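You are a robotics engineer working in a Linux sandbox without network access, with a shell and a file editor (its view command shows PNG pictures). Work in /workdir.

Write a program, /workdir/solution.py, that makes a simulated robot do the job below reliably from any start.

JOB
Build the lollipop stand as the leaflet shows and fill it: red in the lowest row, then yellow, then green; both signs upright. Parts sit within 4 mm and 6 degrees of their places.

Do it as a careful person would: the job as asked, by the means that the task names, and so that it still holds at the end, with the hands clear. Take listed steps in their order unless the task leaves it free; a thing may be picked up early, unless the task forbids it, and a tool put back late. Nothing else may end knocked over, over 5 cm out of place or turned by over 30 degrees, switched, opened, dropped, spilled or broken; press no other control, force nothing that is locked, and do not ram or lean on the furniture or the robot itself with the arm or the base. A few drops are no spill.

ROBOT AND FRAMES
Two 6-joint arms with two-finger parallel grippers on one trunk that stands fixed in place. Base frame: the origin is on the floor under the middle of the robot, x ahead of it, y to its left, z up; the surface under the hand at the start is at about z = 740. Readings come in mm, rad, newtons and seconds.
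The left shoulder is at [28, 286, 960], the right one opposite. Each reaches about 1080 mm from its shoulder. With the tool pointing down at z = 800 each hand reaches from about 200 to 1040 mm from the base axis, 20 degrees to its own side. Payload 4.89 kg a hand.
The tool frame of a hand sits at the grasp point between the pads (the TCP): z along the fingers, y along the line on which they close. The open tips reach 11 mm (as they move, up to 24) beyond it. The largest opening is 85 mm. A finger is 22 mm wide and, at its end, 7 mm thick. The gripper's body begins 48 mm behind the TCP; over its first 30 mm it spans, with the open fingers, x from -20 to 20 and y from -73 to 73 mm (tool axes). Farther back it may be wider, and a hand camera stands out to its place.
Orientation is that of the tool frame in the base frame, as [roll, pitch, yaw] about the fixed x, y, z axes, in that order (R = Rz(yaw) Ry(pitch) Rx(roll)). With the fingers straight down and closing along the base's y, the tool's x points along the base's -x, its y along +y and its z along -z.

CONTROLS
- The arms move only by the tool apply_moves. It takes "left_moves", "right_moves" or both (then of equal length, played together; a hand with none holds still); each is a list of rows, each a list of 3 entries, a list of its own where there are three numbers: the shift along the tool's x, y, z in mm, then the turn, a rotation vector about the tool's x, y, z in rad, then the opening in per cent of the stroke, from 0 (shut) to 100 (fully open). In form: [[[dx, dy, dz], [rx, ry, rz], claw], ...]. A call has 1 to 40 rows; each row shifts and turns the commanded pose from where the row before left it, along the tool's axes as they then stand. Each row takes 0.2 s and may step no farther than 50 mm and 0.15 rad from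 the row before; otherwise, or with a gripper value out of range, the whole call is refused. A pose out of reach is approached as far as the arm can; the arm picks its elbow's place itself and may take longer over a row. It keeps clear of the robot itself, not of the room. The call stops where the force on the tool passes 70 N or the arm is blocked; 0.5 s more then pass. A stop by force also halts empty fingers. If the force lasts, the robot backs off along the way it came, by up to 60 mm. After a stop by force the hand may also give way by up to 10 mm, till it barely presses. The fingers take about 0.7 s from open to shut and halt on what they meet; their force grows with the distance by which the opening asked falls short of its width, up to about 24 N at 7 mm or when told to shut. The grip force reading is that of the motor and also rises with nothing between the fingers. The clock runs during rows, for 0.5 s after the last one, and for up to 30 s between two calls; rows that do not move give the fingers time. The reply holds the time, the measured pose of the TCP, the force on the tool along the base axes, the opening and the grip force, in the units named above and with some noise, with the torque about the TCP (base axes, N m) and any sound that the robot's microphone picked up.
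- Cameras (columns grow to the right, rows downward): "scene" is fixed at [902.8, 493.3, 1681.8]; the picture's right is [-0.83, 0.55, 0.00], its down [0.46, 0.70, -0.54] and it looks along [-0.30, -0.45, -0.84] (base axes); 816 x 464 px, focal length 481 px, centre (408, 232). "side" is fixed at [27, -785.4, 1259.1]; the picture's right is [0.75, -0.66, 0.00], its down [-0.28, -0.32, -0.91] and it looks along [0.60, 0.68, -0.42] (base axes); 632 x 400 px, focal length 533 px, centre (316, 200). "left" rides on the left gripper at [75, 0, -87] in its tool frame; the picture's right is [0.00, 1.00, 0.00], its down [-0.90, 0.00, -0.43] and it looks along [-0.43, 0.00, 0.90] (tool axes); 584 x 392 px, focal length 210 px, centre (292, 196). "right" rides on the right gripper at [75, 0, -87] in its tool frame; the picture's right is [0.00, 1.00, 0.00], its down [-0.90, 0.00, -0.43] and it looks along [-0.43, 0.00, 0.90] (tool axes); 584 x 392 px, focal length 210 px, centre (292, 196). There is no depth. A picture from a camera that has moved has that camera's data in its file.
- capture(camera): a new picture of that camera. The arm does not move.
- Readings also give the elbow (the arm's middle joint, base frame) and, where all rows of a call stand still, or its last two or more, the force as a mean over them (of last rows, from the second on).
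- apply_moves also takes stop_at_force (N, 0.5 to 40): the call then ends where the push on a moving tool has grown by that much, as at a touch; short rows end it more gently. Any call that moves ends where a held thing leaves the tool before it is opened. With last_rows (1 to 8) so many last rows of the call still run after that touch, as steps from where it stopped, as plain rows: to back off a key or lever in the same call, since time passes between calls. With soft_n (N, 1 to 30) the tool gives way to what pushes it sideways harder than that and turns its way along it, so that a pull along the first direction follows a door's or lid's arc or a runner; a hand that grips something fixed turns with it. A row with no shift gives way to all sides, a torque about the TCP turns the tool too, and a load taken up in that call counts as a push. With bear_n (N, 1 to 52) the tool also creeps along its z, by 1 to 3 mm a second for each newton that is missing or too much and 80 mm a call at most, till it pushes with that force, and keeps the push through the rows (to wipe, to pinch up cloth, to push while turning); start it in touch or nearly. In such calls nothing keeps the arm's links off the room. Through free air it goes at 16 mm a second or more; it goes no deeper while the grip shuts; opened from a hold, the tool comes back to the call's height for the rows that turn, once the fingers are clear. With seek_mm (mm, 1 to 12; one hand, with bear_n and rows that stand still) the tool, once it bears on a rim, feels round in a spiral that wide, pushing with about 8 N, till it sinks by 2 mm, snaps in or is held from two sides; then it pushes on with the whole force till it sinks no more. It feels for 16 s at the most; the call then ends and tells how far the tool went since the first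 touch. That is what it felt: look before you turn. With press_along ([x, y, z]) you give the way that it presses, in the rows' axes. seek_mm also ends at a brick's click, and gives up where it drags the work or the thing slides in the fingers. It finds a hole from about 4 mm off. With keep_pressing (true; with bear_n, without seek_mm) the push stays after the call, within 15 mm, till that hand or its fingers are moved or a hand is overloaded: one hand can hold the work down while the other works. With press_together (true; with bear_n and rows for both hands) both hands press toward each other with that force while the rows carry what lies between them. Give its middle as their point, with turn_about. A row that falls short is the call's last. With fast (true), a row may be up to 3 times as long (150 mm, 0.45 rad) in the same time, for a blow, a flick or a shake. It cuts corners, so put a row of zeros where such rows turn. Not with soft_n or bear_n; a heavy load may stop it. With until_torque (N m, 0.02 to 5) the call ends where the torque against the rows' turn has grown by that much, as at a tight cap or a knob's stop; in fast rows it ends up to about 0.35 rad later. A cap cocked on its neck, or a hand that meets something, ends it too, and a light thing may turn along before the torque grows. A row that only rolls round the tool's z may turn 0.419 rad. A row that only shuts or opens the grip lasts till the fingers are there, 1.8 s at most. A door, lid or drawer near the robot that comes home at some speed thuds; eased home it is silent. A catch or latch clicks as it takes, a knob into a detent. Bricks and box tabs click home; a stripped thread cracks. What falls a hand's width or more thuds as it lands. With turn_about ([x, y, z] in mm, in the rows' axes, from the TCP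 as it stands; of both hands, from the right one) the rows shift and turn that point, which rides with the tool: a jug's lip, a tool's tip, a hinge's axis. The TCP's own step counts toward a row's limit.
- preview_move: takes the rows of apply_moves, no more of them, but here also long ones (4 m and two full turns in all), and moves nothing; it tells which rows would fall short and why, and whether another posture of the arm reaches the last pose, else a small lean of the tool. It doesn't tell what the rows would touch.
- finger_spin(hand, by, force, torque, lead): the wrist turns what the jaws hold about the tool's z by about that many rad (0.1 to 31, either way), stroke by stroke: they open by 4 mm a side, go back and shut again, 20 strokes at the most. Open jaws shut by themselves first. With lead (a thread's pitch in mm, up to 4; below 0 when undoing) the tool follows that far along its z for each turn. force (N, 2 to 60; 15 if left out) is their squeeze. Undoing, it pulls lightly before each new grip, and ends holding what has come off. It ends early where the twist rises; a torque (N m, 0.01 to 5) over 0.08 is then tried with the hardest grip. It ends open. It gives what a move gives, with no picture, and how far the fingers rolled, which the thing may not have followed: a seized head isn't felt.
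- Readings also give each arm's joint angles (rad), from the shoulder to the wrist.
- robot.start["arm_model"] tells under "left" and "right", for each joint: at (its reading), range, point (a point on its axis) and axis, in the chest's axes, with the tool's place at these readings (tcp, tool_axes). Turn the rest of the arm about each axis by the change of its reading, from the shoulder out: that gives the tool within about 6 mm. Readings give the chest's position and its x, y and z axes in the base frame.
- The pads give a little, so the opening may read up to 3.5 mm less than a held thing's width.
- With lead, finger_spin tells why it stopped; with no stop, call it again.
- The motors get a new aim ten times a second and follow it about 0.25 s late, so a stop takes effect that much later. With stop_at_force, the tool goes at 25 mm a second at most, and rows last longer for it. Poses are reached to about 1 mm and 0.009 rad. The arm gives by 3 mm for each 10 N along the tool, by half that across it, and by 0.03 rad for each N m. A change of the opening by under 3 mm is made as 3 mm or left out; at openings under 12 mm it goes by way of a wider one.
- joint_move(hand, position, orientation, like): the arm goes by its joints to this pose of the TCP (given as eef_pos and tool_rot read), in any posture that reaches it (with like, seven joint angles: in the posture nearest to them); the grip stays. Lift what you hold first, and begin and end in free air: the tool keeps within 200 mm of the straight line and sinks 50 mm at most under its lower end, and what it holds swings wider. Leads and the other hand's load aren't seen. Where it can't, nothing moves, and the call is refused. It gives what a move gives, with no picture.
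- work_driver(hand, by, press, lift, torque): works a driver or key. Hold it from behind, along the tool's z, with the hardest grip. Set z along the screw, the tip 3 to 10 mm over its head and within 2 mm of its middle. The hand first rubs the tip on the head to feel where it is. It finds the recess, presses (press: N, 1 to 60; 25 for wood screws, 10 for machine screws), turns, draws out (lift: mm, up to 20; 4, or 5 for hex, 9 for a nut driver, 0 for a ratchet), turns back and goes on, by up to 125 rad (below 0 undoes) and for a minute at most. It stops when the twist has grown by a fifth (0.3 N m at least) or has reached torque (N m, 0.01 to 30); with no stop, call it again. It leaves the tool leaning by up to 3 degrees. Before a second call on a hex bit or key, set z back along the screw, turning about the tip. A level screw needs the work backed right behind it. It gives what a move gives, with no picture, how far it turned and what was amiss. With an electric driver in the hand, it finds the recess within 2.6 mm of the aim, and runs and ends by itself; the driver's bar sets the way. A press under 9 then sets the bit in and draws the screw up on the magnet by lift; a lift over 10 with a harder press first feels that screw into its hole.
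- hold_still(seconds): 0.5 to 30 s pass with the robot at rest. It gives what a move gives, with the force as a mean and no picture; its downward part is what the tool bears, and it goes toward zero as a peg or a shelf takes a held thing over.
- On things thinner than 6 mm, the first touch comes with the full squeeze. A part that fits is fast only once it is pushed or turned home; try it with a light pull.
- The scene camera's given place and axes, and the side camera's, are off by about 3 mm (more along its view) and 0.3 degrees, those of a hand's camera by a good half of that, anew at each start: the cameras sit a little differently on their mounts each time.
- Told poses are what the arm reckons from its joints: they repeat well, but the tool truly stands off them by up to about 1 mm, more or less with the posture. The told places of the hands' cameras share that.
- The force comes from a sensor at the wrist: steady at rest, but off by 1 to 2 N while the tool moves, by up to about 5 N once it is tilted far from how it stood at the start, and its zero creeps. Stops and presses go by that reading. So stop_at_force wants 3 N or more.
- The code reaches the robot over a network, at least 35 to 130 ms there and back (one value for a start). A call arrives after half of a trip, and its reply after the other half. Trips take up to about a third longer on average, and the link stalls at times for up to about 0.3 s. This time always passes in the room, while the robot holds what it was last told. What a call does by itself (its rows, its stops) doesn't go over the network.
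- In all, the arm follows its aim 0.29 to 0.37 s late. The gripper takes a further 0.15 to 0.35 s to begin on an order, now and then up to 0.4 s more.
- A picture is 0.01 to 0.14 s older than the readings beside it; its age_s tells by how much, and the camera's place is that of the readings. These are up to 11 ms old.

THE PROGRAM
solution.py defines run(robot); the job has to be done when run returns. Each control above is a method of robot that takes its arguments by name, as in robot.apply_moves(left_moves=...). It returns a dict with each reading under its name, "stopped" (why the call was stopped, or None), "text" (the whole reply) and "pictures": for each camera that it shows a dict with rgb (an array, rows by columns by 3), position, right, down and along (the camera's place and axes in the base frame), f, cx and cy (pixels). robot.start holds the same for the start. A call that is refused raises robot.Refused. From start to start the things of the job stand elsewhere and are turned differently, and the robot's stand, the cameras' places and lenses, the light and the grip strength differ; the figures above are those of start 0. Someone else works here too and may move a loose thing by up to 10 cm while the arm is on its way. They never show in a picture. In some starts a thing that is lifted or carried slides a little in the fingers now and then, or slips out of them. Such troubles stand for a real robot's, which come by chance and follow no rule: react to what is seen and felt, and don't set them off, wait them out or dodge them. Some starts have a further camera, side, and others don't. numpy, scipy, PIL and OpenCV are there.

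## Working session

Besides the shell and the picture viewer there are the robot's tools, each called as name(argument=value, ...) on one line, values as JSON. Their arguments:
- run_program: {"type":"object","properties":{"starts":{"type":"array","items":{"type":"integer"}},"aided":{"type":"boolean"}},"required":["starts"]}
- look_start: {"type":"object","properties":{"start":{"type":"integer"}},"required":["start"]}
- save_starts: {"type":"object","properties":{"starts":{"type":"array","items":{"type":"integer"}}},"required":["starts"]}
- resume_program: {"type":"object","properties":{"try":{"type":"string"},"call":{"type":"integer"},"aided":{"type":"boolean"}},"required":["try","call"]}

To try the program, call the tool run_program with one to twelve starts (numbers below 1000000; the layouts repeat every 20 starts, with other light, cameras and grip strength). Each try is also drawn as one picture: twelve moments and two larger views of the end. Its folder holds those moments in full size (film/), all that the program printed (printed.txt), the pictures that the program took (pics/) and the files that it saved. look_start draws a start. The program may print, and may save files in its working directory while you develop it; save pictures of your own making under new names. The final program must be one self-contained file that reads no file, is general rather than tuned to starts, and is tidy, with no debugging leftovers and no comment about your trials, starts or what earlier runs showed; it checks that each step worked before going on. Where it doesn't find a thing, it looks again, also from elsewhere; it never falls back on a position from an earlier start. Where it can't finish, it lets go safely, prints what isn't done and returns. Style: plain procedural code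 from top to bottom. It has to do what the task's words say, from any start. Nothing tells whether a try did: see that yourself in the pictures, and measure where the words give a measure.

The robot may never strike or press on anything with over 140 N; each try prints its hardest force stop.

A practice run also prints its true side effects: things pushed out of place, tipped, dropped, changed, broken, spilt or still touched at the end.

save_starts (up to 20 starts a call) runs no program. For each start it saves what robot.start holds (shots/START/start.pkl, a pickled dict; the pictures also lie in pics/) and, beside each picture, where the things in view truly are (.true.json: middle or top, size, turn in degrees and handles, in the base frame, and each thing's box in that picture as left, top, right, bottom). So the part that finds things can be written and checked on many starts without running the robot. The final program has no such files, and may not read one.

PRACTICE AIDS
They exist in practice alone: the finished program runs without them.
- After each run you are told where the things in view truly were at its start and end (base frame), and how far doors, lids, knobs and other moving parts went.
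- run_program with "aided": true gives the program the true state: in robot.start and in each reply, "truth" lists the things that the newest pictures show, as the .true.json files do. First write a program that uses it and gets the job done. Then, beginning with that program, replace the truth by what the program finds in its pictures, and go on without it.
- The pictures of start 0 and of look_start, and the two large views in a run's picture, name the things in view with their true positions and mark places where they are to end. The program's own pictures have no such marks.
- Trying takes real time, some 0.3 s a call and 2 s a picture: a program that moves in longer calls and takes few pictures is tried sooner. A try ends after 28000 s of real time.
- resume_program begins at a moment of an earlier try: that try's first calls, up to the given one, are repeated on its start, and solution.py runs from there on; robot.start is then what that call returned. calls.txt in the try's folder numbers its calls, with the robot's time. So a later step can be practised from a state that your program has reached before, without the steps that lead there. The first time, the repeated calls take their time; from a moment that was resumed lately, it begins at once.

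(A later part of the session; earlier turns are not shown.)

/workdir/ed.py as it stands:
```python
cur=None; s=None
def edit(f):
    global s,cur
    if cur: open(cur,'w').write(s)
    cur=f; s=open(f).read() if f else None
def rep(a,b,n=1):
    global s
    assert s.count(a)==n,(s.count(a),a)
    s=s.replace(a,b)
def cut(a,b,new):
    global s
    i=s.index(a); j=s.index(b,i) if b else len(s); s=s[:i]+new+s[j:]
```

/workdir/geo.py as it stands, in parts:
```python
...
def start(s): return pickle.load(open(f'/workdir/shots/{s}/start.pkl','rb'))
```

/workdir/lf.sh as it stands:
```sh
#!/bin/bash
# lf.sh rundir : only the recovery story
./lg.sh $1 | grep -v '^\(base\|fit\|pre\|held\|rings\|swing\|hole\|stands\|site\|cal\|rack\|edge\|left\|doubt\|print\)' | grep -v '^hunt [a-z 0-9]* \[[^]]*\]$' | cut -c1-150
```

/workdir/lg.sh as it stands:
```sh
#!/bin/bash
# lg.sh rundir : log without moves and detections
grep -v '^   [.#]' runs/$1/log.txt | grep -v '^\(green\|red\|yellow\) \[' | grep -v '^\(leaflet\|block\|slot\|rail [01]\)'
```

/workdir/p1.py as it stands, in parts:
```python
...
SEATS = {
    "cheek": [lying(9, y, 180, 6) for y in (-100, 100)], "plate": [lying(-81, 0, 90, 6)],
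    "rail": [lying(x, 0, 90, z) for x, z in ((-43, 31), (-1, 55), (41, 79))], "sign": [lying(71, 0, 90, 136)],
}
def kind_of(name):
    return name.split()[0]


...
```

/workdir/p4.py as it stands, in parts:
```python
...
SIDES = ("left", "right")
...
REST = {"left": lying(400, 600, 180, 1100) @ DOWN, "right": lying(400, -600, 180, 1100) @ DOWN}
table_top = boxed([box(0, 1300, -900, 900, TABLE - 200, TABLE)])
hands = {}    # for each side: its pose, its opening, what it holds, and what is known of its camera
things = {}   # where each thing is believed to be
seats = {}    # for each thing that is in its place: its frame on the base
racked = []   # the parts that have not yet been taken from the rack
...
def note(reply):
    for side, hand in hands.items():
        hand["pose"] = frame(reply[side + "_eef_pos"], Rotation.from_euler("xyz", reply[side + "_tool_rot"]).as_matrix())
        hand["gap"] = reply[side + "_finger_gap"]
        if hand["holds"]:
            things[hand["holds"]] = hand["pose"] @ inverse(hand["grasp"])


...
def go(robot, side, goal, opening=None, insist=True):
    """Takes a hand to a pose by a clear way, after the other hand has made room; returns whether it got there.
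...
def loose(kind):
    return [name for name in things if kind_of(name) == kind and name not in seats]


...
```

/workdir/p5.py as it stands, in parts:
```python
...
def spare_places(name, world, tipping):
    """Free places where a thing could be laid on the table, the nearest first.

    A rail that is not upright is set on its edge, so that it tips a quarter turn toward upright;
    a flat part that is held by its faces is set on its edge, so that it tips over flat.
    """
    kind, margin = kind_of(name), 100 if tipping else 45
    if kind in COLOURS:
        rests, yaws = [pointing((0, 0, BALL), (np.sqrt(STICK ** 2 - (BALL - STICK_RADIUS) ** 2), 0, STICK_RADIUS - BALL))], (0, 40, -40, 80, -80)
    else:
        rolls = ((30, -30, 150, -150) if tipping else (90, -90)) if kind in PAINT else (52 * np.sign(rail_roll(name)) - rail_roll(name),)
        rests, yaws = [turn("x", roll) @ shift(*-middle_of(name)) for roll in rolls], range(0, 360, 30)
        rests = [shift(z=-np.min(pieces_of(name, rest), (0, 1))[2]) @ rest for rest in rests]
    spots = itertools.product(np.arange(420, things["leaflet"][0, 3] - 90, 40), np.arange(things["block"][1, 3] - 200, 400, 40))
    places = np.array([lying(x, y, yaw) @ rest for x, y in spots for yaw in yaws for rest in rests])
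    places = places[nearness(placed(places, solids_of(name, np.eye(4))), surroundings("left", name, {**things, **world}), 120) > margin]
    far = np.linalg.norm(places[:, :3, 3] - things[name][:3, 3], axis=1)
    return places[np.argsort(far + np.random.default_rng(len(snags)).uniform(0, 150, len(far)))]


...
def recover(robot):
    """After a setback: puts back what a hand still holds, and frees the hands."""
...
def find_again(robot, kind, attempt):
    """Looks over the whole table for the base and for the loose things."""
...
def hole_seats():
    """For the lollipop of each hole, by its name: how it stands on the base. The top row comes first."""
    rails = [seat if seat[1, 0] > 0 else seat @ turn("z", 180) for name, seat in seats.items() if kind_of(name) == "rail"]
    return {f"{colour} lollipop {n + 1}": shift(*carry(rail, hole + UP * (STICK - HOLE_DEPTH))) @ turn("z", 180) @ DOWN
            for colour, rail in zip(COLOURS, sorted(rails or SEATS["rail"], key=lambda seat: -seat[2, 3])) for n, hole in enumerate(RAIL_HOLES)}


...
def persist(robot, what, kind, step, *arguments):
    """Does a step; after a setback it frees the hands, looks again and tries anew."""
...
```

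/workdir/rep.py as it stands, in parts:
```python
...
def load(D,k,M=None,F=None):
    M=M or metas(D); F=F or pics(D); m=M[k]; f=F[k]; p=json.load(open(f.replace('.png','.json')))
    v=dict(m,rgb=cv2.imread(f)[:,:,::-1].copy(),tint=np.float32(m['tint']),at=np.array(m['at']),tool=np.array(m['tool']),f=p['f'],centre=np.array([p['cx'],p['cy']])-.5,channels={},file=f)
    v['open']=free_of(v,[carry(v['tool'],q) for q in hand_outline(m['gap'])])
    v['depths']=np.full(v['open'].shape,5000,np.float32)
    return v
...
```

```bash
cd /workdir && python - <<'EOF'
exec(open('ed.py').read())
edit('p5.py')
rep('''    far = np.linalg.norm(places[:, :3, 3] - things[name][:3, 3], axis=1)
''','''    far = np.linalg.norm(places[:, :3, 3] - things[name][:3, 3], axis=1) + 2 * np.maximum(things["block"][1, 3] - places[:, 1, 3], 0)
''')
rep('"""Free places where a thing could be laid on the table, the nearest first.','"""Free places where a thing could be laid on the table; first those that are near it and far from the table\'s edge.')
edit(None)
EOF
cat runs/056_start231/printed.txt | head -5; cat runs/056_start232/printed.txt | head -20; ls st | head -50; sed -n 1,40p dbg.py
```

```text
yellow lollipop 3: it slipped out of the fingers
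yellow lollipop 4: no grasp is free
yellow lollipop 4: it slipped out of the fingers
yellow lollipop 4: no loose one is to be seen
yellow lollipop 4: no loose one is to be seen
a cheek: it slipped out of the fingers
a cheek: no grasp is free
a cheek: no grasp is free
a cheek: no grasp is free
a cheek: no grasp is free
a cheek: no grasp is free
a cheek: no grasp is free
a cheek: no grasp is free
a cheek: no grasp is free
a cheek: no grasp is free
a cheek: no grasp is free
a cheek: no grasp is free
Not done: a cheek, and the steps after it.
052_start200.pkl
052_start201.pkl
052_start202.pkl
052_start203.pkl
052_start204.pkl
052_start205.pkl
052_start206.pkl
052_start207.pkl
052_start208.pkl
052_start217.pkl
053_start210.pkl
053_start211.pkl
053_start212.pkl
053_start213.pkl
053_start214.pkl
053_start215.pkl
053_start216.pkl
053_start218.pkl
053_start219.pkl
056_start231.pkl
056_start232.pkl
056_start237.pkl
mcl_1_143.pkl
mcl_1_144.pkl
mcl_1_28.pkl
mcl_1_59.pkl
mcl_1_62.pkl
mcl_1_89.pkl
mcl_2_102.pkl
mcl_2_12.pkl
mcl_2_129.pkl
mcl_2_14.pkl
mcl_2_147.pkl
mcl_2_21.pkl
mcl_2_22.pkl
mcl_2_33.pkl
mcl_2_72.pkl
mcl_2_74.pkl
mcl_2_88.pkl
t232.pkl

import json
LAST={}; META=[]
def LOG(*a):
    with open('log.txt','a') as f: print(*a,file=f)
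np.set_printoptions(precision=1, suppress=True, linewidth=200)
def six(T):
    return np.concatenate([T[:3, 3], Rotation.from_matrix(T[:3, :3]).as_rotvec(degrees=True)])
def log(side, n, options, reply, aim):
    h = hands[side]; LAST['r']=reply; LAST['n']=LAST.get('n',0)+1
    o={k:v for k,v in options.items() if k!='press_along'}
    LOG(f"   .{LAST['n']} {side[0]} t{reply['time']:.0f} n{n} {o or ''} at{h['pose'][:3,3]} err{six(inverse(aim) @ h['pose'])} F{reply[side + '_wrist_force']} gap{h['gap']}",
          reply['stopped'] or '', [l for l in reply['text'].split('\n') if 'sound' in l.lower() or 'seek' in l.lower()] or '')
def truths(reply=None):
    t=(reply or LAST['r']).get('truth') or []
    return t['things'] if isinstance(t,dict) else t
def snap(view, reply):
    import sys
    LAST['n']=LAST.get('n',0)+1; LAST['p']=reply
    f=sys._getframe(2); who=f.f_code.co_name+'<'+f.f_back.f_code.co_name
    h=hands[view['side']]
    LOG(f"   #{LAST['n']} picture {len(META)} {who}")
    META.append(dict(n=LAST['n'],side=view['side'],who=who,at=view['at'].tolist(),tool=view['tool'].tolist(),gap=h['gap'],tint=h['tint'].tolist(),holds=h['holds'],
        things={k:v.round(4).tolist() for k,v in things.items()},seats=list(seats),truth=[{a:x[a] for a in('name','centre','yaw','tilt')} for x in truths(reply)]))
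    with open('meta.jsonl','a') as g: g.write(json.dumps(META[-1])+'\n')
TRUE={'cheek':('stepped cheek',80),'plate':('price plate',21),'rail':('white rail',12.5),'sign':('pink sign',47.5),'red':('strawberry lollipop',29),'yellow':('lemon lollipop',29),'base':('stand base',9),'green':('x',0)}
def off(name,T):
    n,z=TRUE[kind_of(name)]; E=T@shift(z=z); c=[t for t in truths(LAST['p']) if t['name']==n]
    if not c: return ''
    x=min(c,key=lambda x:np.linalg.norm(x['centre']-E[:3,3]))
    return f"truth{carry(inverse(E),x['centre'])}t{x['tilt']}"
```

```bash
cd /workdir && export OMP_NUM_THREADS=1 && sed -n 88,112p runs/056_start232/calls.txt && sed -n 495,520p runs/056_start231/calls.txt && python - <<'EOF'
import pickle
h,t,r,tt=pickle.load(open('st/056_start232.pkl','rb')); print(r,list(t)); print({k:list(v) for k,v in h.items()})
x=pickle.load(open('st/t232.pkl','rb')); print(type(x), len(x)); print([type(a) for a in x])
EOF
sed -n 1,35p p4.py; sed -n 103,412p p4.py
```

```text
88 191.7 s capture
89 195.4 s apply_moves
90 195.5 s capture
91 197.2 s apply_moves
92 197.3 s capture
93 199.3 s apply_moves
94 202.0 s apply_moves
95 203.7 s apply_moves
96 206.3 s apply_moves
97 207.8 s apply_moves
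98 209.9 s apply_moves
99 212.5 s apply_moves
100 213.8 s apply_moves
101 215.8 s apply_moves
102 219.1 s apply_moves
103 220.0 s apply_moves
104 222.0 s apply_moves
105 222.0 s capture
106 223.7 s apply_moves
107 223.8 s capture
108 226.5 s apply_moves
109 227.4 s apply_moves
110 230.5 s apply_moves
111 232.3 s apply_moves
112 232.4 s capture
495 959.9 s apply_moves
496 965.1 s apply_moves
497 966.5 s apply_moves
498 968.4 s apply_moves
499 972.8 s apply_moves
500 974.5 s apply_moves
501 974.5 s capture
502 976.1 s apply_moves
503 976.2 s capture
504 979.1 s apply_moves
505 979.1 s capture
506 981.6 s apply_moves
507 982.4 s apply_moves
508 982.5 s capture
509 985.5 s apply_moves
510 989.0 s apply_moves
511 989.0 s capture
512 990.7 s apply_moves
513 990.7 s capture
514 994.2 s apply_moves
515 994.2 s capture
516 997.3 s apply_moves
517 997.4 s capture
518 999.6 s apply_moves
519 999.7 s capture
520 1013.2 s apply_moves
['cheek 1', 'cheek 2', 'plate', 'sign'] ['leaflet', 'base', 'rack', 'cheek 1', 'cheek 2', 'plate', 'sign', 'block', 'carton', 'rail 1', 'rail 2', 'rail 3', 'green 1', 'green 2', 'green 3', 'green 4', 'yellow 1', 'yellow 2', 'yellow 3', 'yellow 4', 'red 1', 'red 2', 'red 3', 'red 4']
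{'left': ['opening', 'holds', 'engaged', 'width', 'gap', 'mount', 'pose', 'tint', 'correction'], 'right': ['opening', 'holds', 'engaged', 'width', 'gap', 'mount', 'pose', 'tint', 'correction']}
<class 'dict'> 23
[<class 'str'>, <class 'str'>, <class 'str'>, <class 'str'>, <class 'str'>, <class 'str'>, <class 'str'>, <class 'str'>, <class 'str'>, <class 'str'>, <class 'str'>, <class 'str'>, <class 'str'>, <class 'str'>, <class 'str'>, <class 'str'>, <class 'str'>, <class 'str'>, <class 'str'>, <class 'str'>, <class 'str'>, <class 'str'>, <class 'str'>]

# ---------------------------------------------------------------- moving and looking

class Setback(Exception):
    """A step did not go as it should."""


SIDES = ("left", "right")
OTHER = {"left": "right", "right": "left"}
REST = {"left": lying(400, 600, 180, 1100) @ DOWN, "right": lying(400, -600, 180, 1100) @ DOWN}

table_top = boxed([box(0, 1300, -900, 900, TABLE - 200, TABLE)])
hands = {}    # for each side: its pose, its opening, what it holds, and what is known of its camera
things = {}   # where each thing is believed to be
seats = {}    # for each thing that is in its place: its frame on the base
racked = []   # the parts that have not yet been taken from the rack
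fallen = []   # the parts that were found lying anyhow
snags = []    # tool poses at which a grasp failed


def solids_of(name, T):
    if kind_of(name) in COLOURS:
        return [solid(T, radius=BALL), solid(T @ shift(z=STICK / 2), (0, 0, STICK / 2 - 1), STICK_RADIUS)]
    return boxed(pieces_of(name, T))


def surroundings(side, but=None, world=None):
    """The solids of all things but one, and of the other arm, which rests unless it is at work."""
    other = hands[OTHER[side]]
    arm = arm_solids(OTHER[side], other["pose"] if other["engaged"] else REST[OTHER[side]], 85)
    return arm + [s for name, T in (world or things).items() if name != but for s in solids_of(name, T)]


def load_of(name, grasp):
    """A held thing in the tool frame; a flat part together with the room into which it may slide."""
def camera_frame(picture):
    u, _, w = np.linalg.svd(np.array([picture["right"], picture["down"], picture["along"]], float).T)
    return frame(picture["position"], u @ w)


def take_picture(robot, side):
    hand, reply = hands[side], robot.capture(camera=side)
    picture = reply["pictures"][side]
    told = camera_frame(picture)
    view = {"side": side, "rgb": picture["rgb"], "tint": hand["tint"], "channels": {},
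            "at": told @ hand["correction"], "tool": told @ inverse(hand["mount"]),
            "f": picture["f"], "centre": np.array([picture["cx"], picture["cy"]]) - 0.5,
            "depths": np.full(picture["rgb"].shape[:2], 5000, np.float32)}
    view["open"] = free_of(view, [carry(view["tool"], piece) for piece in hand_outline(hand["gap"])])
    snap(view, reply)  # dbg
    return view


def look(robot, side, point, azimuths, slope, distance):
    """Pictures of a point from each azimuth that can be reached, at about a slope from the vertical."""
    views = []
    for azimuth in azimuths:
        poses = np.array([lying(*point[:2], azimuth + swing, point[2]) @ turn("y", slope * share) @ shift(z=distance + extra)
                          @ turn("z", roll) @ turn("y", -11) @ DOWN @ shift(-75, 0, 87)
                          for share, swing, extra in ((1, 0, 0), (1, 15, 0), (1, -15, 0), (0.6, 0, 0), (0.6, 0, 50))
                          for roll in (0, 60, -60, 120, -120, 180)])
        obstacles = table_top + surroundings(side)
        for pose in poses[clearance(side, poses, 85, obstacles) > 20][:4]:
            if route(side, hands[side]["pose"], pose, hands[side]["gap"], obstacles) and go(robot, side, pose, 85, insist=False):
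                views.append(take_picture(robot, side))
                break
    return views


def by_reach(point):
    return sorted(SIDES, key=lambda side: np.linalg.norm(point - SHOULDER * MIRROR[side]))


def survey(robot, attempt):
    """Pictures of the whole table from above, from other places at each attempt."""
    offset = ((0, 0), (-30, 45), (10, -45), (-60, 0))[attempt % 4]
    stations = {"left": ((560, 260, 15), (740, 260, 0)), "right": ((560, -400, 15), (740, -400, 0), (740, -100, 0), (560, -100, 15))}
    views = []
    for side in sorted(SIDES, key=lambda side: -apart(hands[side]["pose"], REST[side])[0]):
        for x, y, lean in stations[side]:
            go(robot, side, lying(x + offset[0], y + offset[1], 180, 1060) @ turn("y", -lean) @ DOWN, 85)
            views.append(take_picture(robot, side))
    return views


# ---------------------------------------------------------------- learning where things are

FLAT = np.array([1, 1, 0, 0, 0, 0.25])
WIDE = (12, 6, 3, 2.5)


def loose(kind):
    return [name for name in things if kind_of(name) == kind and name not in seats]


def set_base(T):
    things["base"] = T
    things.update({name: T @ seat for name, seat in seats.items()})


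def others(*names):
    """The pieces of all things that may hide something, but for the named ones."""
    return [piece for name, T in things.items() if name not in (*names, "base", *BACKDROP) for piece in pieces_of(name, T)]


def past_things(views, *names):
    """Pictures that know where the base and the other things block the sight of the named ones."""
    return [behind(view, others(*names) + pieces_of("base", things["base"])) for view in views]


def calibrate(robot, side):
    """Sees the base from four sides, which shows how the hand's camera really sits."""
    base, views = things["base"], []
    for swing in (-125, -45, 45, 125):
        azimuth = heading(base[:3, 3] - SHOULDER * MIRROR[side]) + 180 + swing
        poses = np.array([lying(*base[:2, 3], azimuth + change, 940) @ shift(-40) @ DOWN for change in (0, 15, -15, 30, -30)])
        for pose in poses[clearance(side, poses, 85, surroundings(side), margin=3) > 15][:1]:
            go(robot, side, pose, 85)
            views.append(take_picture(robot, side))
    base, share, correction = fit_outline([(view, SHAPES["base"], "dark") for view in views], base, 20 * FLAT, WIDE,
                                          camera=[1.2, 1.2, 2, 0.15, 0.15, 0.15])
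    LOG("cal", side, round(share, 2), six(correction), six(base))  # dbg
    if share < 0.55:
        raise Setback("the base is not where it was seen")
    set_base(base)
    return views, correction


def face_base(views):
    """Turns the base's frame so that its front is at the slot of the price plate."""
    def slot_depth(base):
        points = carry(base @ SEATS["plate"][0], [[(x, y, 12) for x in range(-36, 37, 6)] for y in (-7, 0, 7)])
        shades = np.array([sample(channel(view, "shade"), project(view, points)[0], np.nan) for view in views])
        return np.nanmedian(shades[:, 1] - np.maximum(shades[:, 0], shades[:, 2]))

    LOG("slot", [slot_depth(things["base"] @ turn("z", yaw)) for yaw in (0, 180)])  # dbg
    set_base(max((things["base"] @ turn("z", yaw) for yaw in (0, 180)), key=slot_depth))


def find_rack(views):
    area = np.repeat(things["rack"][:2, 3], 2) + [-280, 280, -280, 280] if "rack" in things else WORK_AREA
    score, rack = search(views, rack_probes(racked), range(0, 360, 3), area, cell=4)[0]
    LOG("rack", round(score, 2), six(rack))  # dbg
    if score > 0.38:
        things["rack"] = rack
        things.update({name: rack @ IN_RACK[name] for name in racked})
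    elif racked:
        raise Setback("the rack is not to be seen")


def uncovered(view, name):
    """A picture without what may hide an upright flat part or look like it, and without its foot."""
    local, half = inverse(things[name]), np.abs(SHAPES[kind_of(name)])[..., 0].max()
    front = np.sign(carry(local, view["at"][:3, 3])[1])
    hiding = [piece for other, at in things.items() if other not in (name, "base", "rack", *BACKDROP) for piece in pieces_of(other, at)
              if kind_of(other) == kind_of(name) or (front * carry(local, piece)[:, 1]).max() > 0]
    return without(view, hiding + [carry(things[name], box(-half - 3, half + 3, -4, 4, -10, 13))])


def fit_base(views, spread=2, reaches=(8, 4, 2.5)):
    """The base's frame as its outline and those of the cheeks on it show it, and the share that was met."""
    sights = [(without(view, others()), SHAPES["base"], "dark") for view in views]
    sights += [(uncovered(view, name), pieces_of(name, seat), "blue") for name, seat in seats.items() if kind_of(name) == "cheek" for view in views]
    base, share, _ = fit_outline(sights, things["base"], spread * FLAT, reaches)
    LOG("base", len(views), round(share, 2), six(inverse(things["base"]) @ base), off("base", base))  # dbg
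    return base, share


def fit_part(views, name):
    """A part's frame as the pictures show it, and whether they show it well."""
    T, kind = things[name], kind_of(name)
    if kind == "rail":
        views = [without(view, others(*(n for n in things if kind_of(n) in ("cheek", "rail", "rack", "block"))), 1) for view in views]
        T, rings = fit_dots(views, RAIL_HOLES, T, "blue", 6, (5, 5, 5, 0.5, 4, 3))
        LOG("fit", name, rings, six(T), off(name, T))  # dbg
        return T, rings >= max(4, 2.4 * len(views))
    standing = T[2, 2] > 0.98 and not any(hand["holds"] for hand in hands.values())
    if standing:
        T = T @ turned(name, "x", np.degrees(np.arcsin(T[2, 1])) * -(kind == "plate"))
    sights = [(uncovered(view, name), SHAPES[kind], PAINT[kind]) for view in views]
    T, share, _ = fit_outline(sights, T, (5, 5, 5, 0.15 if standing and kind == "plate" else 2, 3, 3), WIDE)
    LOG("fit", name, round(share, 2), six(T), off(name, T))  # dbg
    return T, share > 0.5


def find_block(views):
    score, block = search(views, rim_probes("is wood", 75, 95, 28, 1, 9), range(0, 180, 4), cell=4)[0]
    LOG("block", round(score, 2), six(block))  # dbg
    if score < 0.55:
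        raise Setback("the block is not to be seen")
    things["block"] = fit_dots(views, BLOCK_HOLES, block, "shade", 2.5, 20 * FLAT, 10)[0]


def steepest_rise(views, name, area, axis):
    """Where along x or y a channel rises most steeply, within an area of the table."""
    values, seen = (np.moveaxis(image, axis, 0) for image in plan_map(views, name, TABLE, area, 1.0))
    steps = np.median((values[6:] - values[:-6]) * (seen[6:] == seen[:-6]), axis=1)
    return area[2 * axis] + 3 + np.argmax(np.convolve(steps, np.ones(5), "same"))


def find_borders(views):
    """Notes where the free table ends: at its right edge, at the leaflet and at the carton."""
    edge = steepest_rise(views, "light", np.repeat(things["block"][:2, 3], 2) + [-260, 0, -520, -130], 1)
    table_top[:] = boxed([box(0, 1300, edge - 2, 900, TABLE - 200, TABLE)])
    leaflet, share, _ = fit_outline([(view, SHAPES["leaflet"][:1], "white") for view in views], things["leaflet"], 8 * FLAT, WIDE)
    LOG("edge", edge - things["block"][1, 3], round(share, 2), six(inverse(things["leaflet"]) @ leaflet))  # dbg
    if share > 0.4:
        things["leaflet"] = leaflet
    x, y = things["leaflet"][:2, 3]
    things["carton"] = lying(steepest_rise(views, "wood", np.array([x, x + 70, y - 400, y - 290]), 0) - 1, y, 0)
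    LOG("carton", things["carton"][0, 3] - things["block"][0, 3], x - things["block"][0, 3], y - things["block"][1, 3])  # dbg


def find_base(views):
    """Finds the base again: where it was, or else anywhere on the table."""
    old = things["base"]
    base, share = fit_base(views, 4)
    if share < 0.5:
        set_base(search(views, base_probes(), heading(old[:3, 0]) + np.arange(-60, 61, 3))[0][1])
        base, share = fit_base(views, 10, WIDE)
    set_base(base if share >= 0.5 and sum(apart(base, old)) > 4 else old)
    if share < 0.5:
        raise Setback("the base is not to be seen")


def renew(kind, frames):
    """Replaces what is believed of the loose things of a kind."""
    for name in loose(kind):
        del things[name]
    for T in frames:
        things[next(f"{kind} {n}" for n in itertools.count(1) if f"{kind} {n}" not in things)] = T


def find_rails(views):
    """Notes the loose rails; returns whether all were found."""
    taken, found = [things[name] for name in seats if kind_of(name) == "rail"], []
    if len(taken) == 3:
        return True
    guesses = [things[name] for name in loose("rail")] + [things["base"] @ seat for seat in SEATS["rail"] if seats]
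    for T in guesses + [T for _, T in search(views, rail_probes(), range(0, 180, 2), count=12, spacing=15)]:
        T, rings = fit_dots(views, RAIL_HOLES, T, "blue", 6, 6 * FLAT, 5)
        LOG("rail 0", rings, six(T))  # dbg
        clear = all(nearness(np.array([solids_of("rail", T)]), solids_of("rail", other))[0] > -8 for other in found + taken)
        if rings >= 4 and clear:
            found.append(T)
        if len(found + taken) == 3:
            break
    renew("rail", found)
    return len(found + taken) == 3


def find_fallen(robot, name, views):
    """Finds a part that may lie anyhow: roughly in pictures of the table, then from close by."""
    kind = kind_of(name)
    alike = [piece for other, T in things.items() if other != name and kind_of(other) in (kind, PAINT.get(kind), *BACKDROP) for piece in pieces_of(other, T)]
    guesses = [things["base"] @ seat for seat in SEATS[kind]] + [things["rack"] @ T for other, T in IN_RACK.items() if other == name]
    views = [without(view, alike) for view in past_things(views, name)]
    things[name], score = hunt(views, kind, guesses + [things.get(name, guesses[0])], things["base"])
    LOG("hunt", name, round(score), six(things[name]))  # dbg
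    middle = carry(things[name], middle_of(name))
    close = []
    for side, azimuths in zip(by_reach(middle), ([55, 125, 235, 305], [20, 90, 160, 200, 270, 340])):
        if len(close) < 3:
            close += look(robot, side, middle, heading(things[name][:3, 0]) + np.array(azimuths), 40, 270)
    views += [without(view, alike) for view in past_things(close, name)]
    things[name], score = hunt(views, kind, guesses + [things[name]], things["base"])
    LOG("hunt", name, round(score), six(things[name]), things[name][2, :3].round(2).tolist(), off(name, things[name]))  # dbg
    if score < 30:
        del things[name]
        raise Setback("it is not to be seen")
    if kind == "rail":
        rolled = [things[name] @ turned(name, "x", roll) for roll in (180, 0, 90, -90, 45, -45)]
        T, rings = max((fit_dots(close, RAIL_HOLES, T, "blue", 6, (5, 5, 5, 3, 3, 3)) for T in rolled), key=lambda fit: fit[1])
        LOG("rolls", rings, T[2, :3].round(2).tolist())  # dbg
        things[name] = T if rings >= 3 else rolled[0]
    else:
        T, seen = fit_part(close, name)
        things[name] = T if seen else things[name]
        if kind != "cheek":
            things[name] = print_upward(past_things(close, name), kind, things[name])
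    fallen.append(name)


def find_lollipops(robot, views, colour):
    """Notes the loose lollipops of a colour, with a closer look at doubtful ones; returns whether all were found."""
    def prepared(views):
        return [without(view, alike, 3) for view in past_things(views, *(name for hue in COLOURS for name in loose(hue)))]

    def is_new(centre):
        return len(planted + found) < 4 and all(np.linalg.norm(centre - T[:3, 3]) > 20 for T in planted + found)

    planted, found, doubts = [things[name] for name in seats if kind_of(name) == colour], [], []
    if len(planted) == 4:
        return True
    alike = [piece for T in planted for piece in pieces_of(colour, T)] + pieces_of("plate", things.get("plate", np.eye(4))) * (colour == "yellow")
    views, highest_rest = prepared(views), 200 if seats else 55
    balls = find_balls(views, colour, WORK_AREA, (13, 27, 41, 60, 80))
    if seats:
        balls += find_balls(views, colour, np.repeat(things["base"][:2, 3], 2) + [-150, 150, -150, 150], range(70, 180, 13))
    pictured = [s for name in (*BACKDROP, "sign") if name in things for s in solids_of(name, things[name])]
    for _, centre in sorted(balls, key=lambda ball: -ball[0]):
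        if is_new(centre) and nearness(np.array([[solid(shift(*centre))]]), pictured)[0] > 5:
            T, wrapper, stick = spot_lollipop(views, colour, centre, highest_rest)
            LOG(colour, centre, T[:3, 3], np.round(T[:3, 2], 2).tolist(), round(wrapper, 2), round(stick, 2))  # dbg
            if wrapper > 0.78 and stick > 0.3 and is_new(T[:3, 3]):
                found.append(T)
            elif wrapper > 0.4:
                doubts.append((wrapper, T[:3, 3]))
    for centre in [centre for _, centre in sorted(doubts, key=lambda doubt: -doubt[0]) if is_new(centre)][:5]:
        if is_new(centre):
            close = prepared(look(robot, by_reach(centre)[0], centre, (0, 90, 180, 270), 25, 200))
            T, wrapper, stick = spot_lollipop(close or views, colour, centre, highest_rest)
            LOG("doubt", colour, centre, T[:3, 3], np.round(T[:3, 2], 2).tolist(), round(wrapper, 2), round(stick, 2))  # dbg
            if wrapper > (0.68 if stick > 0.1 else 0.85) and is_new(T[:3, 3]):
                found.append(T)
    renew(colour, found)
    return len(planted + found) == 4


def learn_table(robot, attempt):
    """Finds all things, and the tint and the true place of each hand's camera."""
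    things.clear()
    for hand in hands.values():
        hand.update(tint=np.ones(3, np.float32), correction=np.eye(4))
    views = survey(robot, attempt)
    for side in SIDES:
        hands[side]["tint"] = table_tint([view for view in views if view["side"] == side])
    views = [dict(view, tint=hands[view["side"]]["tint"]) for view in views]
    for name, *pattern in (("leaflet", leaflet_probes(), range(-9, 10, 3), BACK_AREA, 4), ("base", base_probes(), range(0, 180, 3))):
        score, things[name] = search(views, *pattern)[0]
        LOG(name, round(score, 2), six(things[name]))  # dbg
        if score < 0.55:
            raise Setback(f"the {name} is not to be seen")
    racked[:] = IN_RACK
    find_rack(views)
    for side in sorted(SIDES, key=lambda side: -apart(hands[side]["pose"], REST[side])[0]):
        close, correction = calibrate(robot, side)
        hands[side]["correction"] = correction
        views = [dict(view, at=view["at"] @ correction) if view["side"] == side else view for view in views + close]
    face_base(views)
    find_block(views)
    find_borders(views)
    if not all([find_rails(views)] + [find_lollipops(robot, views, colour) for colour in COLOURS]):
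        raise Setback("not all rails and lollipops are to be seen")
```

```bash
cd /workdir && cat > exr.py <<'EOF'

# ---- practice harness: goes on after a slip in an earlier unaided try
import pickle
def run(robot):
    D='056_start232' if robot.start['time']<400 else '056_start231'
    h,t,r,tt=pickle.load(open('/workdir/st/'+D+'.pkl','rb'))
    hands.update(h); things.update(t); racked[:]=r; table_top[:]=tt
    note(robot.hold_still(seconds=0.5))
    for side,hand in hands.items(): hand['opening']=round(hand['gap']) if hand['gap']>2 else 0
    def seat(name,S):
        seats[name]=S; things[name]=things['base']@S
        if name in racked: racked.remove(name)
    try:
        if D.endswith('232'):
            racked.remove('cheek 1')
            recover(robot); find_again(robot,'cheek',1)
            for S in SEATS["cheek"]: persist(robot,"a cheek","cheek",fit_in,"cheek",S)
            persist(robot, "the price plate", "plate", fit_in, "plate", SEATS["plate"][0])
        else:
            seat('cheek 1',SEATS['cheek'][0]); seat('cheek 2',SEATS['cheek'][1]); seat('plate',SEATS['plate'][0])
            for i in range(3): seat(f'rail {i+1}',SEATS['rail'][i])
            for n,S in list(hole_seats().items())[:7]:
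                del things[loose(kind_of(n))[0]]; seat(n,S)
            recover(robot); find_again(robot,'yellow',1)
            persist(robot,'yellow lollipop 4','yellow',fill_hole,'yellow lollipop 4')
    except Setback as t: print('not done',t)
    for side in SIDES: go(robot, side, REST[side], 85)
EOF
./build.sh p1.py p2.py p3.py dbg.py p4.py p5.py exr.py
```

```text
(no output)
```

resume_program(try="056_start232", call=101)

```text
start 232: the program ran to its end; ended at 2799 s after 1295 calls; force stops 1, the hardest at 111 N; side effects: none; picture: runs/071_start232/film.png
truly, at the start (base frame, mm): stand base middle [671.0, -80.0, 749.0], turned -179.0 degrees; stepped cheek middle [808.0, 235.0, 826.0], turned -88.0 degrees; stepped cheek middle [762.0, 233.0, 826.0], turned -88.0 degrees; price plate middle [767.0, 108.0, 767.0], turned -88.0 degrees; pink sign middle [854.0, 196.0, 793.0], turned -88.0 degrees; white rail middle [468.0, 130.0, 752.0], turned -80.0 degrees; strawberry lollipop middle [387.0, -154.0, 748.0], turned 178.0 degrees; strawberry lollipop middle [461.0, -38.0, 748.0], turned 98.0 degrees; strawberry lollipop middle [772.0, -344.0, 748.0], turned 170.0 degrees; strawberry lollipop middle [736.0, -350.0, 748.0], turned -176.0 degrees; white rail middle [544.0, 157.0, 752.0], turned -84.0 degrees; lemon lollipop middle [448.0, -346.0, 748.0], turned -78.0 degrees; lemon lollipop middle [705.0, -263.0, 748.0], turned -179.0 degrees; lemon lollipop middle [580.0, -577.0, 748.0], turned -159.0 degrees; lemon lollipop middle [753.0, -481.0, 748.0], turned -15.0 degrees; white rail middle [693.0, 168.0, 752.0], turned -87.0 degrees
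truly, at the end (base frame, mm): stand base middle [706.0, -121.0, 749.0], turned -154.0 degrees; stepped cheek middle [800.0, -86.0, 826.0], turned -64.0 degrees; stepped cheek middle [621.0, -173.0, 826.0], turned -64.0 degrees; price plate middle [671.0, -48.0, 767.0], turned -154.0 degrees; pink sign middle [850.0, 195.0, 793.0], turned -89.0 degrees; white rail middle [468.0, 130.0, 752.0], turned -80.0 degrees; strawberry lollipop middle [387.0, -154.0, 748.0], turned 178.0 degrees; strawberry lollipop middle [474.0, -30.0, 748.0], turned 87.0 degrees; strawberry lollipop middle [772.0, -344.0, 748.0], turned 170.0 degrees; strawberry lollipop middle [736.0, -350.0, 748.0], turned -176.0 degrees; white rail middle [544.0, 157.0, 752.0], turned -84.0 degrees; lemon lollipop middle [448.0, -346.0, 748.0], turned -78.0 degrees; lemon lollipop middle [707.0, -269.0, 748.0], turned 180.0 degrees; lemon lollipop middle [580.0, -577.0, 748.0], turned -159.0 degrees; lemon lollipop middle [753.0, -481.0, 748.0], turned -15.0 degrees; white rail middle [694.0, 168.0, 752.0], turned -87.0 degrees
a cheek: the fingers met something on their way
a cheek: it slipped out of the fingers
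a cheek: it is not seen in the fingers
a cheek: it is not seen in the fingers
a cheek: it is not seen in the fingers
a cheek: it slipped out of the fingers
a cheek: the arm did not get there (stopped in row 6 (right hand): the force on the tool passed its limit at 111 N (the readings are from after the stop); the commanded pose is now the measured one)
a cheek: it is not seen in the fingers
a cheek: it does not go in
a cheek: it is not where it should be
a cheek: it does not sit right
```

```bash
cd /workdir && ./lf.sh 071_start232 | grep -v "^hunt.*\] *$" | cut -c1-140 | head -120
```

```text
===== a cheek
way right cheek 1 -6.3 [-62.  -26.1 128.7 -92.1 -92.1 -51.1] 32 [852.7 101.9 762. ]
!!!!! a cheek the fingers met something on their way
way left cheek 1 -6.1 [-62.  -26.3 123.1 -83.7  83.7  58.6] 32 [853.2 104.1 762.6]
!!!!! a cheek it slipped out of the fingers
way right cheek 1 -3.2 [-41.  -21.   82.4 -92.1 -92.1 -51.1] 74 [628.  -76.7 762.9]
peer 4 0.49 [ 0.  -8.2  3.8 -6.   0.   0. ] [ 5.3 -5.3  6.8 -5.4 -4.8  0.7] 
!!!!! a cheek it is not seen in the fingers
way right cheek 1 -3.0 [-41.  -21.   82.4 -92.1 -92.1 -51.1] 74 [634.5 -74.7 763.2]
peer 4 0.48 [-0.  -8.2  3.8 -6.   0.  -0. ] [ 5.9 -5.2  6.5 -5.5 -5.4  0. ] 
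!!!!! a cheek it is not seen in the fingers
way right cheek 1 -3.5 [-41.  -21.   82.4 -92.1 -92.1 -51.1] 74 [641.7 -72.4 762.6]
peer 4 0.5 [ 0. -0.  4.  0.  0. -0.] [ 1.5 -0.7  3.7 -0.8 -1.7 -1.6] 
!!!!! a cheek it is not seen in the fingers
way right cheek 1 -3.3 [-41.  -21.   82.4 -92.1 -92.1 -51.1] 74 [645.9 -70.4 762.6]
!!!!! a cheek it slipped out of the fingers
!!!!! a cheek the arm did not get there (stopped in row 6 (right hand): the force on the tool passed its limit at 111 N (the readings are fr
way right cheek 1 -1.1 [ -41.   -14.8   87.3 -100.8 -100.8  -41.8] 74 [483.  -48.3 744.3]
peer 3 0.91 [-0.1 16.7 -4.1 12.  -0.   0. ] [ 0.9 12.8 -0.7  8.  -0.5  0.5] 
peer 3 0.1 [ -0.4 -52.5 -12.8 -39.    0.4   0.3] [-15.9 -36.2 -13.2 -24.4   6.7  -8.6] 
!!!!! a cheek it is not seen in the fingers
way right cheek 1 -3.3 [-41.   20.6  78.   83.7  83.7 -58.6] 74 [ 619.6 -167.8  762.9]
peer 4 0.77 [0. 0. 2. 0. 0. 0.] [ 1.3  0.8  1.8  2.4 -0.7 -1.2] 
peer 5 0.73 [ 0. -0. -0.  0.  0.  0.] [-0.2 -3.2  0.  -1.6  0.2 -0.2] 
!!!!! a cheek it does not go in
way right cheek 1 -5.2 [-62.   26.3 123.1  83.7  83.7 -58.6] 32 [ 618.  -168.9  762.6]
peer 5 0.77 [ 0. -0.  2. -0. -0.  0.] [ 0.7 -4.9  0.9 -1.2  0.2  1.8] 
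peer 5 0.76 [ 0.2  6.2  1.5  3.  -0.1  0. ] [ 0.3  4.1 -0.1  3.  -0.1 -1.9] 
sits [ 0.2 -0.3  0.9 -0.2 -0.2  0. ]
===== a cheek
!!!!! a cheek it is not where it should be
way right cheek 2 -3.3 [ -41.   -14.8   87.3 -100.8  100.8   41.8] 74 [484.5 -44.8 743.5]
peer 3 0.82 [-0. -0.  0.  0. -0. -0.] [ 0.5 -3.9 -0.2 -3.7 -0.3  2. ] 
peer 4 0.81 [-0. -0.  2.  0.  0.  0.] [-0.2  0.4  0.1  0.4  0.  -0.3] 
sits [   0.7    0.4    0.2   -0.2    0.5 -179.9]
!!!!! a cheek it does not sit right
way right cheek 2 3.0 [-15.1   0.   66.7 175.7   0.  -39. ] 20 [798.8 -84.8 746.3]
sits [-0.5  0.2  0.  -0.2 -0.2  0.3]
===== the price plate
way left plate 5.7 [ -0.  -0.  44.   0. 180.   0.] 20 [762.8 110.  748.7]
sits [-0.7  0.   1.3 -0.   0.2  0.4]
```

```bash
cd /workdir && grep -n "111 N" runs/071_start232/log.txt | cut -c1-60; n=$(grep -n -m1 "111 N" runs/071_start232/log.txt | cut -d: -f1); sed -n $((n-34)),$((n+12))p runs/071_start232/log.txt | cut -c1-190
```

```text
598:   .408 r t1136 n8  at[ 602.9 -189.6  881.3] err[-166.7 
599:!!!!! a cheek the arm did not get there (stopped in row 
   .397 r t1086 n10  at[434.8 -81.4 930.4] err[ 0.2 -0.4 -0.   0.5  0.2 -0.1] F[-2.3, 0.5, 0.4] gap85.2  
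   #398 picture 128 look<find_fallen
hunt cheek 1 1674 [ 477.5  -61.5  754.8   15.9  116.4 -135.4] [-0.14, -0.98, 0.14] 
fit cheek 1 0.89 [ 477.4  -61.   754.4  -14.8 -113.8  138. ] 
green [ 487.5 -140.   753. ] [ 486.4 -137.4  754.6] [-0.43, -0.89, 0.12] 0.5 0.47
green [ 492.5 -457.5  753. ] [ 491.9 -458.3  752.5] [-0.66, -0.74, -0.13] 0.95 0.9
green [ 525. -340.  753.] [ 525.1 -341.1  752.5] [-0.25, -0.96, -0.14] 0.92 0.86
green [ 460. -190.  753.] [ 459.8 -190.3  752.5] [0.96, -0.25, -0.14] 0.88 0.78
green [ 495.  -437.5  781. ] [ 491.9 -458.3  752.5] [-0.66, -0.74, -0.13] 0.95 0.9
green [ 527.5 -320.   767. ] [ 525.1 -341.1  752.5] [-0.25, -0.96, -0.14] 0.92 0.86
green [ 480.  -192.5  753. ] [ 459.8 -190.3  752.5] [0.96, -0.25, -0.14] 0.88 0.78
green [ 487.5 -162.5  781. ] [ 477.7 -166.6  777.7] [-0.49, -0.75, -0.44] 0.14 0.57
green [ 495.  -407.5  820. ] [ 492.  -458.3  752.5] [-0.05, -0.47, -0.88] 0.68 0.0
green [ 477.5 -472.5  753. ] [ 491.9 -458.3  752.5] [-0.66, -0.74, -0.13] 0.95 0.9
green [ 527.5 -295.   781. ] [ 525.1 -341.1  752.5] [-0.25, -0.96, -0.14] 0.92 0.86
green [ 522.5 -360.   767. ] [ 525.1 -341.1  752.5] [-0.25, -0.96, -0.14] 0.92 0.86
   .399 r t1105 n34  at[ 478.3 -137.2  869.5] err[ 1.1 -0.2 -0.2  0.1  0.5 -0.2] F[-0.2, 0.6, 0.2] gap85.2  
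   .400 r t1106 n1  at[ 476.5 -137.4  869.6] err[-0.6  0.   0.1 -0.  -0.2 -0.1] F[-0.1, 1.1, 0.0] gap85.2  
   #401 picture 129 look<find_lollipops
   .402 r t1114 n37  at[ 486.4 -147.5  869.7] err[-0.8 -0.   0.1  0.3  0.1  0.2] F[-1.5, 0.4, -0.3] gap85.2  
   #403 picture 130 look<find_lollipops
   .404 r t1118 n13  at[ 496.1 -136.4  869.9] err[-0.4  1.  -0.2  0.2 -0.1  0.1] F[0.3, 2.2, 0.8] gap85.2  
   #405 picture 131 look<find_lollipops
   .406 r t1121 n13  at[ 486.1 -128.5  868.9] err[ 0.6  0.3  0.6 -0.  -0.  -0.5] F[2.2, 2.4, 1.3] gap85.2  
   #407 picture 132 look<find_lollipops
doubt green [ 486.4 -137.4  754.6] [ 486.2 -134.6  748.6] [-0.41, -0.88, 0.24] 0.68 0.39
yellow [ 567.5 -547.5  753. ] [ 567.7 -550.3  752.5] [0.4, -0.91, -0.12] 0.92 0.83
yellow [ 705. -230.  753.] [ 705.5 -232.5  752.5] [-0.02, -0.99, -0.13] 0.89 0.62
yellow [ 745. -505.  753.] [ 743.8 -509.7  752.5] [0.29, 0.95, -0.12] 0.91 0.83
yellow [ 420.  -352.5  753. ] [ 419.  -353.9  752.5] [0.96, 0.26, -0.13] 0.92 0.8
red [ 780.  -312.5  753. ] [ 779.8 -314.5  752.5] [-0.25, -0.96, -0.14] 0.86 0.27
red [ 750. -370.  753.] [ 753.  -374.4  752.5] [-0.55, 0.82, -0.14] 0.85 0.73
red [ 387.5 -125.   753. ] [ 387.3 -124.1  752.5] [-0.01, -0.99, -0.14] 0.89 0.72
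red [500.  -32.5 753. ] [502.6 -33.2 752.5] [-0.99, -0.05, -0.13] 0.84 0.65
   .408 r t1136 n8  at[ 602.9 -189.6  881.3] err[-166.7  123.5   27.    19.9   -8.7   16.6] F[-12.9, -2.7, 5.2] gap78.0 stopped in row 6 (right hand): the force on the tool passed its limit 
!!!!! a cheek the arm did not get there (stopped in row 6 (right hand): the force on the tool passed its limit at 111 N (the readings are from after the stop); the commanded pose is now the 
   .409 r t1140 n15  at[ 506.1 -399.7 1063.1] err[-5.1  0.3 -4.6  0.5  1.4 -0.2] F[0.2, 0.9, 0.1] gap85.2  
   .410 r t1141 n1  at[ 500.4 -399.6 1060.6] err[-0.2  0.4 -0.7 -0.2  0.2 -0.5] F[0.4, 1.1, 0.0] gap85.2  
   #411 picture 133 survey<find_again
   .412 r t1143 n5  at[ 680.3 -400.8 1059.6] err[-0.3 -0.8  0.4  0.3 -0.1  0.1] F[-0.3, 1.3, 0.9] gap85.2  
   #413 picture 134 survey<find_again
   .414 r t1146 n7  at[ 681.  -100.7 1061.4] err[-1.  -0.7 -1.4 -0.2 -0.1  0.2] F[-0.3, 1.5, 0.5] gap85.2  
   .415 r t1148 n1  at[ 679.5  -99.7 1060.5] err[ 0.5  0.3 -0.5 -0.2 -0.1  0.2] F[-0.2, 1.4, 0.7] gap85.2  
   #416 picture 135 survey<find_again
   .417 r t1150 n5  at[ 499.8 -100.2 1060.2] err[ 0.2 -0.2 -0.1  0.3 -0.2 -0.1] F[-0.1, 0.6, 0.1] gap85.2  
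   #418 picture 136 survey<find_again
   .419 r t1153 n12  at[ 400.6 -599.4 1099.6] err[-0.6  0.6  0.4 -0.3  0.2  0. ] F[0.5, 1.5, 0.5] gap85.2  
```

```bash
cd /workdir && grep -n "^way\|^hunt\|^rack\|!!!!\|^fit cheek" runs/071_start232/log.txt | cut -c1-125 | head -70; grep -n "picture" runs/071_start232/log.txt | awk 'NR>=100 && NR<=140' | cut -c1-60 | tr '\n' ';'
```

```text
18:rack 0.55 [808. 196. 740.   0.   0.   3.]
22:hunt cheek 1 783 [853.1 101.9 762.3 -65.6 -75.7  74.3]
31:hunt cheek 1 1368 [851.2 103.4 764.9 -66.1 -76.8  74.7] [-0.0, -1.0, -0.03] 
32:fit cheek 1 0.97 [853.1 104.7 762.2 -64.2 -75.2  75.9] 
62:fit cheek 1 0.92 [852.7 101.9 762.  -64.1 -75.3  74.9] 
63:way right cheek 1 -6.3 [-62.  -26.1 128.7 -92.1 -92.1 -51.1] 32 [852.7 101.9 762. ]
68:!!!!! a cheek the fingers met something on their way
87:rack 0.55 [808. 196. 740.   0.   0.   3.]
91:hunt cheek 1 783 [853.1 101.8 763.3 -65.4 -76.2  74.2]
98:hunt cheek 1 1373 [851.6 102.5 764.5 -66.1 -76.9  74.2] [0.0, -1.0, -0.03] 
99:fit cheek 1 0.97 [852.9 104.3 762.1 -64.3 -75.2  75.9] 
129:fit cheek 1 0.91 [853.2 104.1 762.6 -63.5 -75.3  75.4] 
130:way left cheek 1 -6.1 [-62.  -26.3 123.1 -83.7  83.7  58.6] 32 [853.2 104.1 762.6]
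140:!!!!! a cheek it slipped out of the fingers
163:rack 0.52 [808. 196. 740.   0.   0.   3.]
167:hunt cheek 1 1375 [630.1 -76.1 762.2 -86.   27.6 -30.2]
177:hunt cheek 1 2529 [629.3 -77.2 763.  -86.4  27.9 -29.8] [0.02, -1.0, 0.01] 
178:fit cheek 1 0.97 [628.2 -76.8 762.9 -86.7  28.6 -29.8] 
215:fit cheek 1 0.89 [628.  -76.7 762.9 -86.7  28.6 -30. ] 
216:way right cheek 1 -3.2 [-41.  -21.   82.4 -92.1 -92.1 -51.1] 74 [628.  -76.7 762.9]
238:!!!!! a cheek it is not seen in the fingers
263:rack 0.53 [808. 196. 740.   0.   0.   3.]
267:hunt cheek 1 1577 [635.5 -74.9 761.2 -84.9  23.4 -29.6]
279:hunt cheek 1 2627 [635.2 -75.3 762.9 -86.6  25.  -27.4] [0.02, -1.0, 0.02] 
280:fit cheek 1 0.96 [634.5 -74.7 763.1 -87.3  26.1 -27. ] 
321:fit cheek 1 0.9 [634.5 -74.7 763.2 -87.4  26.1 -27. ] 
322:way right cheek 1 -3.0 [-41.  -21.   82.4 -92.1 -92.1 -51.1] 74 [634.5 -74.7 763.2]
346:!!!!! a cheek it is not seen in the fingers
370:rack 0.52 [808. 196. 740.   0.   0.   3.]
374:hunt cheek 1 1427 [643.3 -72.3 762.2 -86.8  21.8 -24.2]
387:hunt cheek 1 2528 [643.  -71.8 763.3 -88.2  22.4 -23.6] [0.01, -1.0, -0.0] 
388:fit cheek 1 0.95 [641.8 -72.3 762.8 -87.9  22.6 -23.8] 
417:fit cheek 1 0.9 [641.7 -72.4 762.6 -88.   22.5 -23.9] 
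418:way right cheek 1 -3.5 [-41.  -21.   82.4 -92.1 -92.1 -51.1] 74 [641.7 -72.4 762.6]
442:!!!!! a cheek it is not seen in the fingers
468:rack 0.53 [808. 196. 740.   0.   0.   3.]
472:hunt cheek 1 1582 [648.7 -70.7 760.5 -86.   17.3 -23.2]
483:hunt cheek 1 2036 [648.  -69.6 763.1 -88.3  18.5 -22.6] [0.04, -1.0, 0.01] 
484:fit cheek 1 0.96 [647.2 -69.  764.  -88.4  20.3 -21.3] 
515:fit cheek 1 0.9 [645.9 -70.4 762.6 -88.2  20.2 -21.9] 
516:way right cheek 1 -3.3 [-41.  -21.   82.4 -92.1 -92.1 -51.1] 74 [645.9 -70.4 762.6]
527:!!!!! a cheek it slipped out of the fingers
550:rack 0.51 [808. 196. 740.   0.   0.   3.]
554:hunt cheek 1 511 [ 476.8  -60.   755.2   16.5  118.6 -132.7]
566:hunt cheek 1 1674 [ 477.5  -61.5  754.8   15.9  116.4 -135.4] [-0.14, -0.98, 0.14] 
567:fit cheek 1 0.89 [ 477.4  -61.   754.4  -14.8 -113.8  138. ] 
599:!!!!! a cheek the arm did not get there (stopped in row 6 (right hand): the force on the tool passed its limit at 111 N (
619:rack 0.52 [808. 196. 740.   0.   0.   3.]
623:hunt cheek 1 947 [ 483.9  -48.7  745.4  -15.8 -110.6  125.5]
633:hunt cheek 1 2065 [ 482.8  -48.6  745.1  -16.5 -111.1  125.9] [-0.02, -0.99, 0.12] 
634:fit cheek 1 0.9 [ 482.9  -48.2  744.4  -14.4 -109.1  125.9] 
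707:fit cheek 1 0.87 [ 483.   -48.3  744.3  -14.3 -109.   125.7] 
708:way right cheek 1 -1.1 [ -41.   -14.8   87.3 -100.8 -100.8  -41.8] 74 [483.  -48.3 744.3]
803:!!!!! a cheek it is not seen in the fingers
830:rack 0.52 [808. 196. 740.   0.   0.   3.]
834:hunt cheek 1 1536 [ 620.9 -168.4  762.8   56.5   85.2   86.7]
848:hunt cheek 1 2203 [ 619.6 -167.   761.1   56.5   82.3   87.6] [0.02, 1.0, 0.05] 
849:fit cheek 1 0.95 [ 619.8 -167.6  763.    57.6   84.9   85.8] 
893:fit cheek 1 0.91 [ 619.6 -167.8  762.9   57.9   84.7   86.2] 
894:way right cheek 1 -3.3 [-41.   20.6  78.   83.7  83.7 -58.6] 74 [ 619.6 -167.8  762.9]
1102:!!!!! a cheek it does not go in
1129:rack 0.54 [808. 196. 740.   0.   0.   3.]
1133:hunt cheek 1 1477 [ 619.7 -168.6  760.8   55.8   84.3   87.2]
1146:hunt cheek 1 2170 [ 618.  -168.4  761.7   56.7   82.7   88.1] [0.02, 1.0, 0.05] 
1147:fit cheek 1 0.97 [ 617.9 -168.5  763.2   57.5   85.1   85.7] 
1191:fit cheek 1 0.91 [ 618.  -168.9  762.6   57.8   84.7   86.4] 
1192:way right cheek 1 -5.2 [-62.   26.3 123.1  83.7  83.7 -58.6] 32 [ 618.  -168.9  762.6]
1356:fit cheek 1 0.92 [ 620.6 -172.5  746.9    0.1   -0.3  116. ] 
1378:fit cheek 2 0.04 [802.6 229.2 749.9  -8.5  -4.3 109.4] 
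1379:!!!!! a cheek it is not where it should be
435:   #302 picture 99 look<see_held;437:   #304 picture 100 look<see_held;440:   #307 picture 101 see_held<insert_part;451:   #316 picture 102 survey<find_again;453:   #318 picture 103 survey<find_again;456:   #321 picture 104 survey<find_again;458:   #323 picture 105 survey<find_again;462:   #327 picture 106 survey<find_again;465:   #330 picture 107 survey<find_again;475:   #333 picture 108 look<find_fallen;478:   #336 picture 109 look<find_fallen;480:   #338 picture 110 look<find_fallen;482:   #340 picture 111 look<find_fallen;501:   #345 picture 112 look<fit_in;503:   #347 picture 113 look<fit_in;505:   #349 picture 114 look<fit_in;508:   #351 picture 115 look<measure;510:   #353 picture 116 look<measure;512:   #355 picture 117 look<measure;514:   #357 picture 118 look<measure;532:   #372 picture 119 survey<find_again;534:   #374 picture 120 survey<find_again;536:   #376 picture 121 survey<find_again;539:   #379 picture 122 survey<find_again;544:   #384 picture 123 survey<find_again;547:   #387 picture 124 survey<find_again;558:   #391 picture 125 look<find_fallen;561:   #394 picture 126 look<find_fallen;563:   #396 picture 127 look<find_fallen;565:   #398 picture 128 look<find_fallen;582:   #401 picture 129 look<find_lollipops;584:   #403 picture 130 look<find_lollipops;586:   #405 picture 131 look<find_lollipops;588:   #407 picture 132 look<find_lollipops;602:   #411 picture 133 survey<find_again;604:   #413 picture 134 survey<find_again;607:   #416 picture 135 survey<find_again;609:   #418 picture 136 survey<find_again;613:   #422 picture 137 survey<find_again;615:   #424 picture 138 survey<find_again;626:   #427 picture 139 look<find_fallen;
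```

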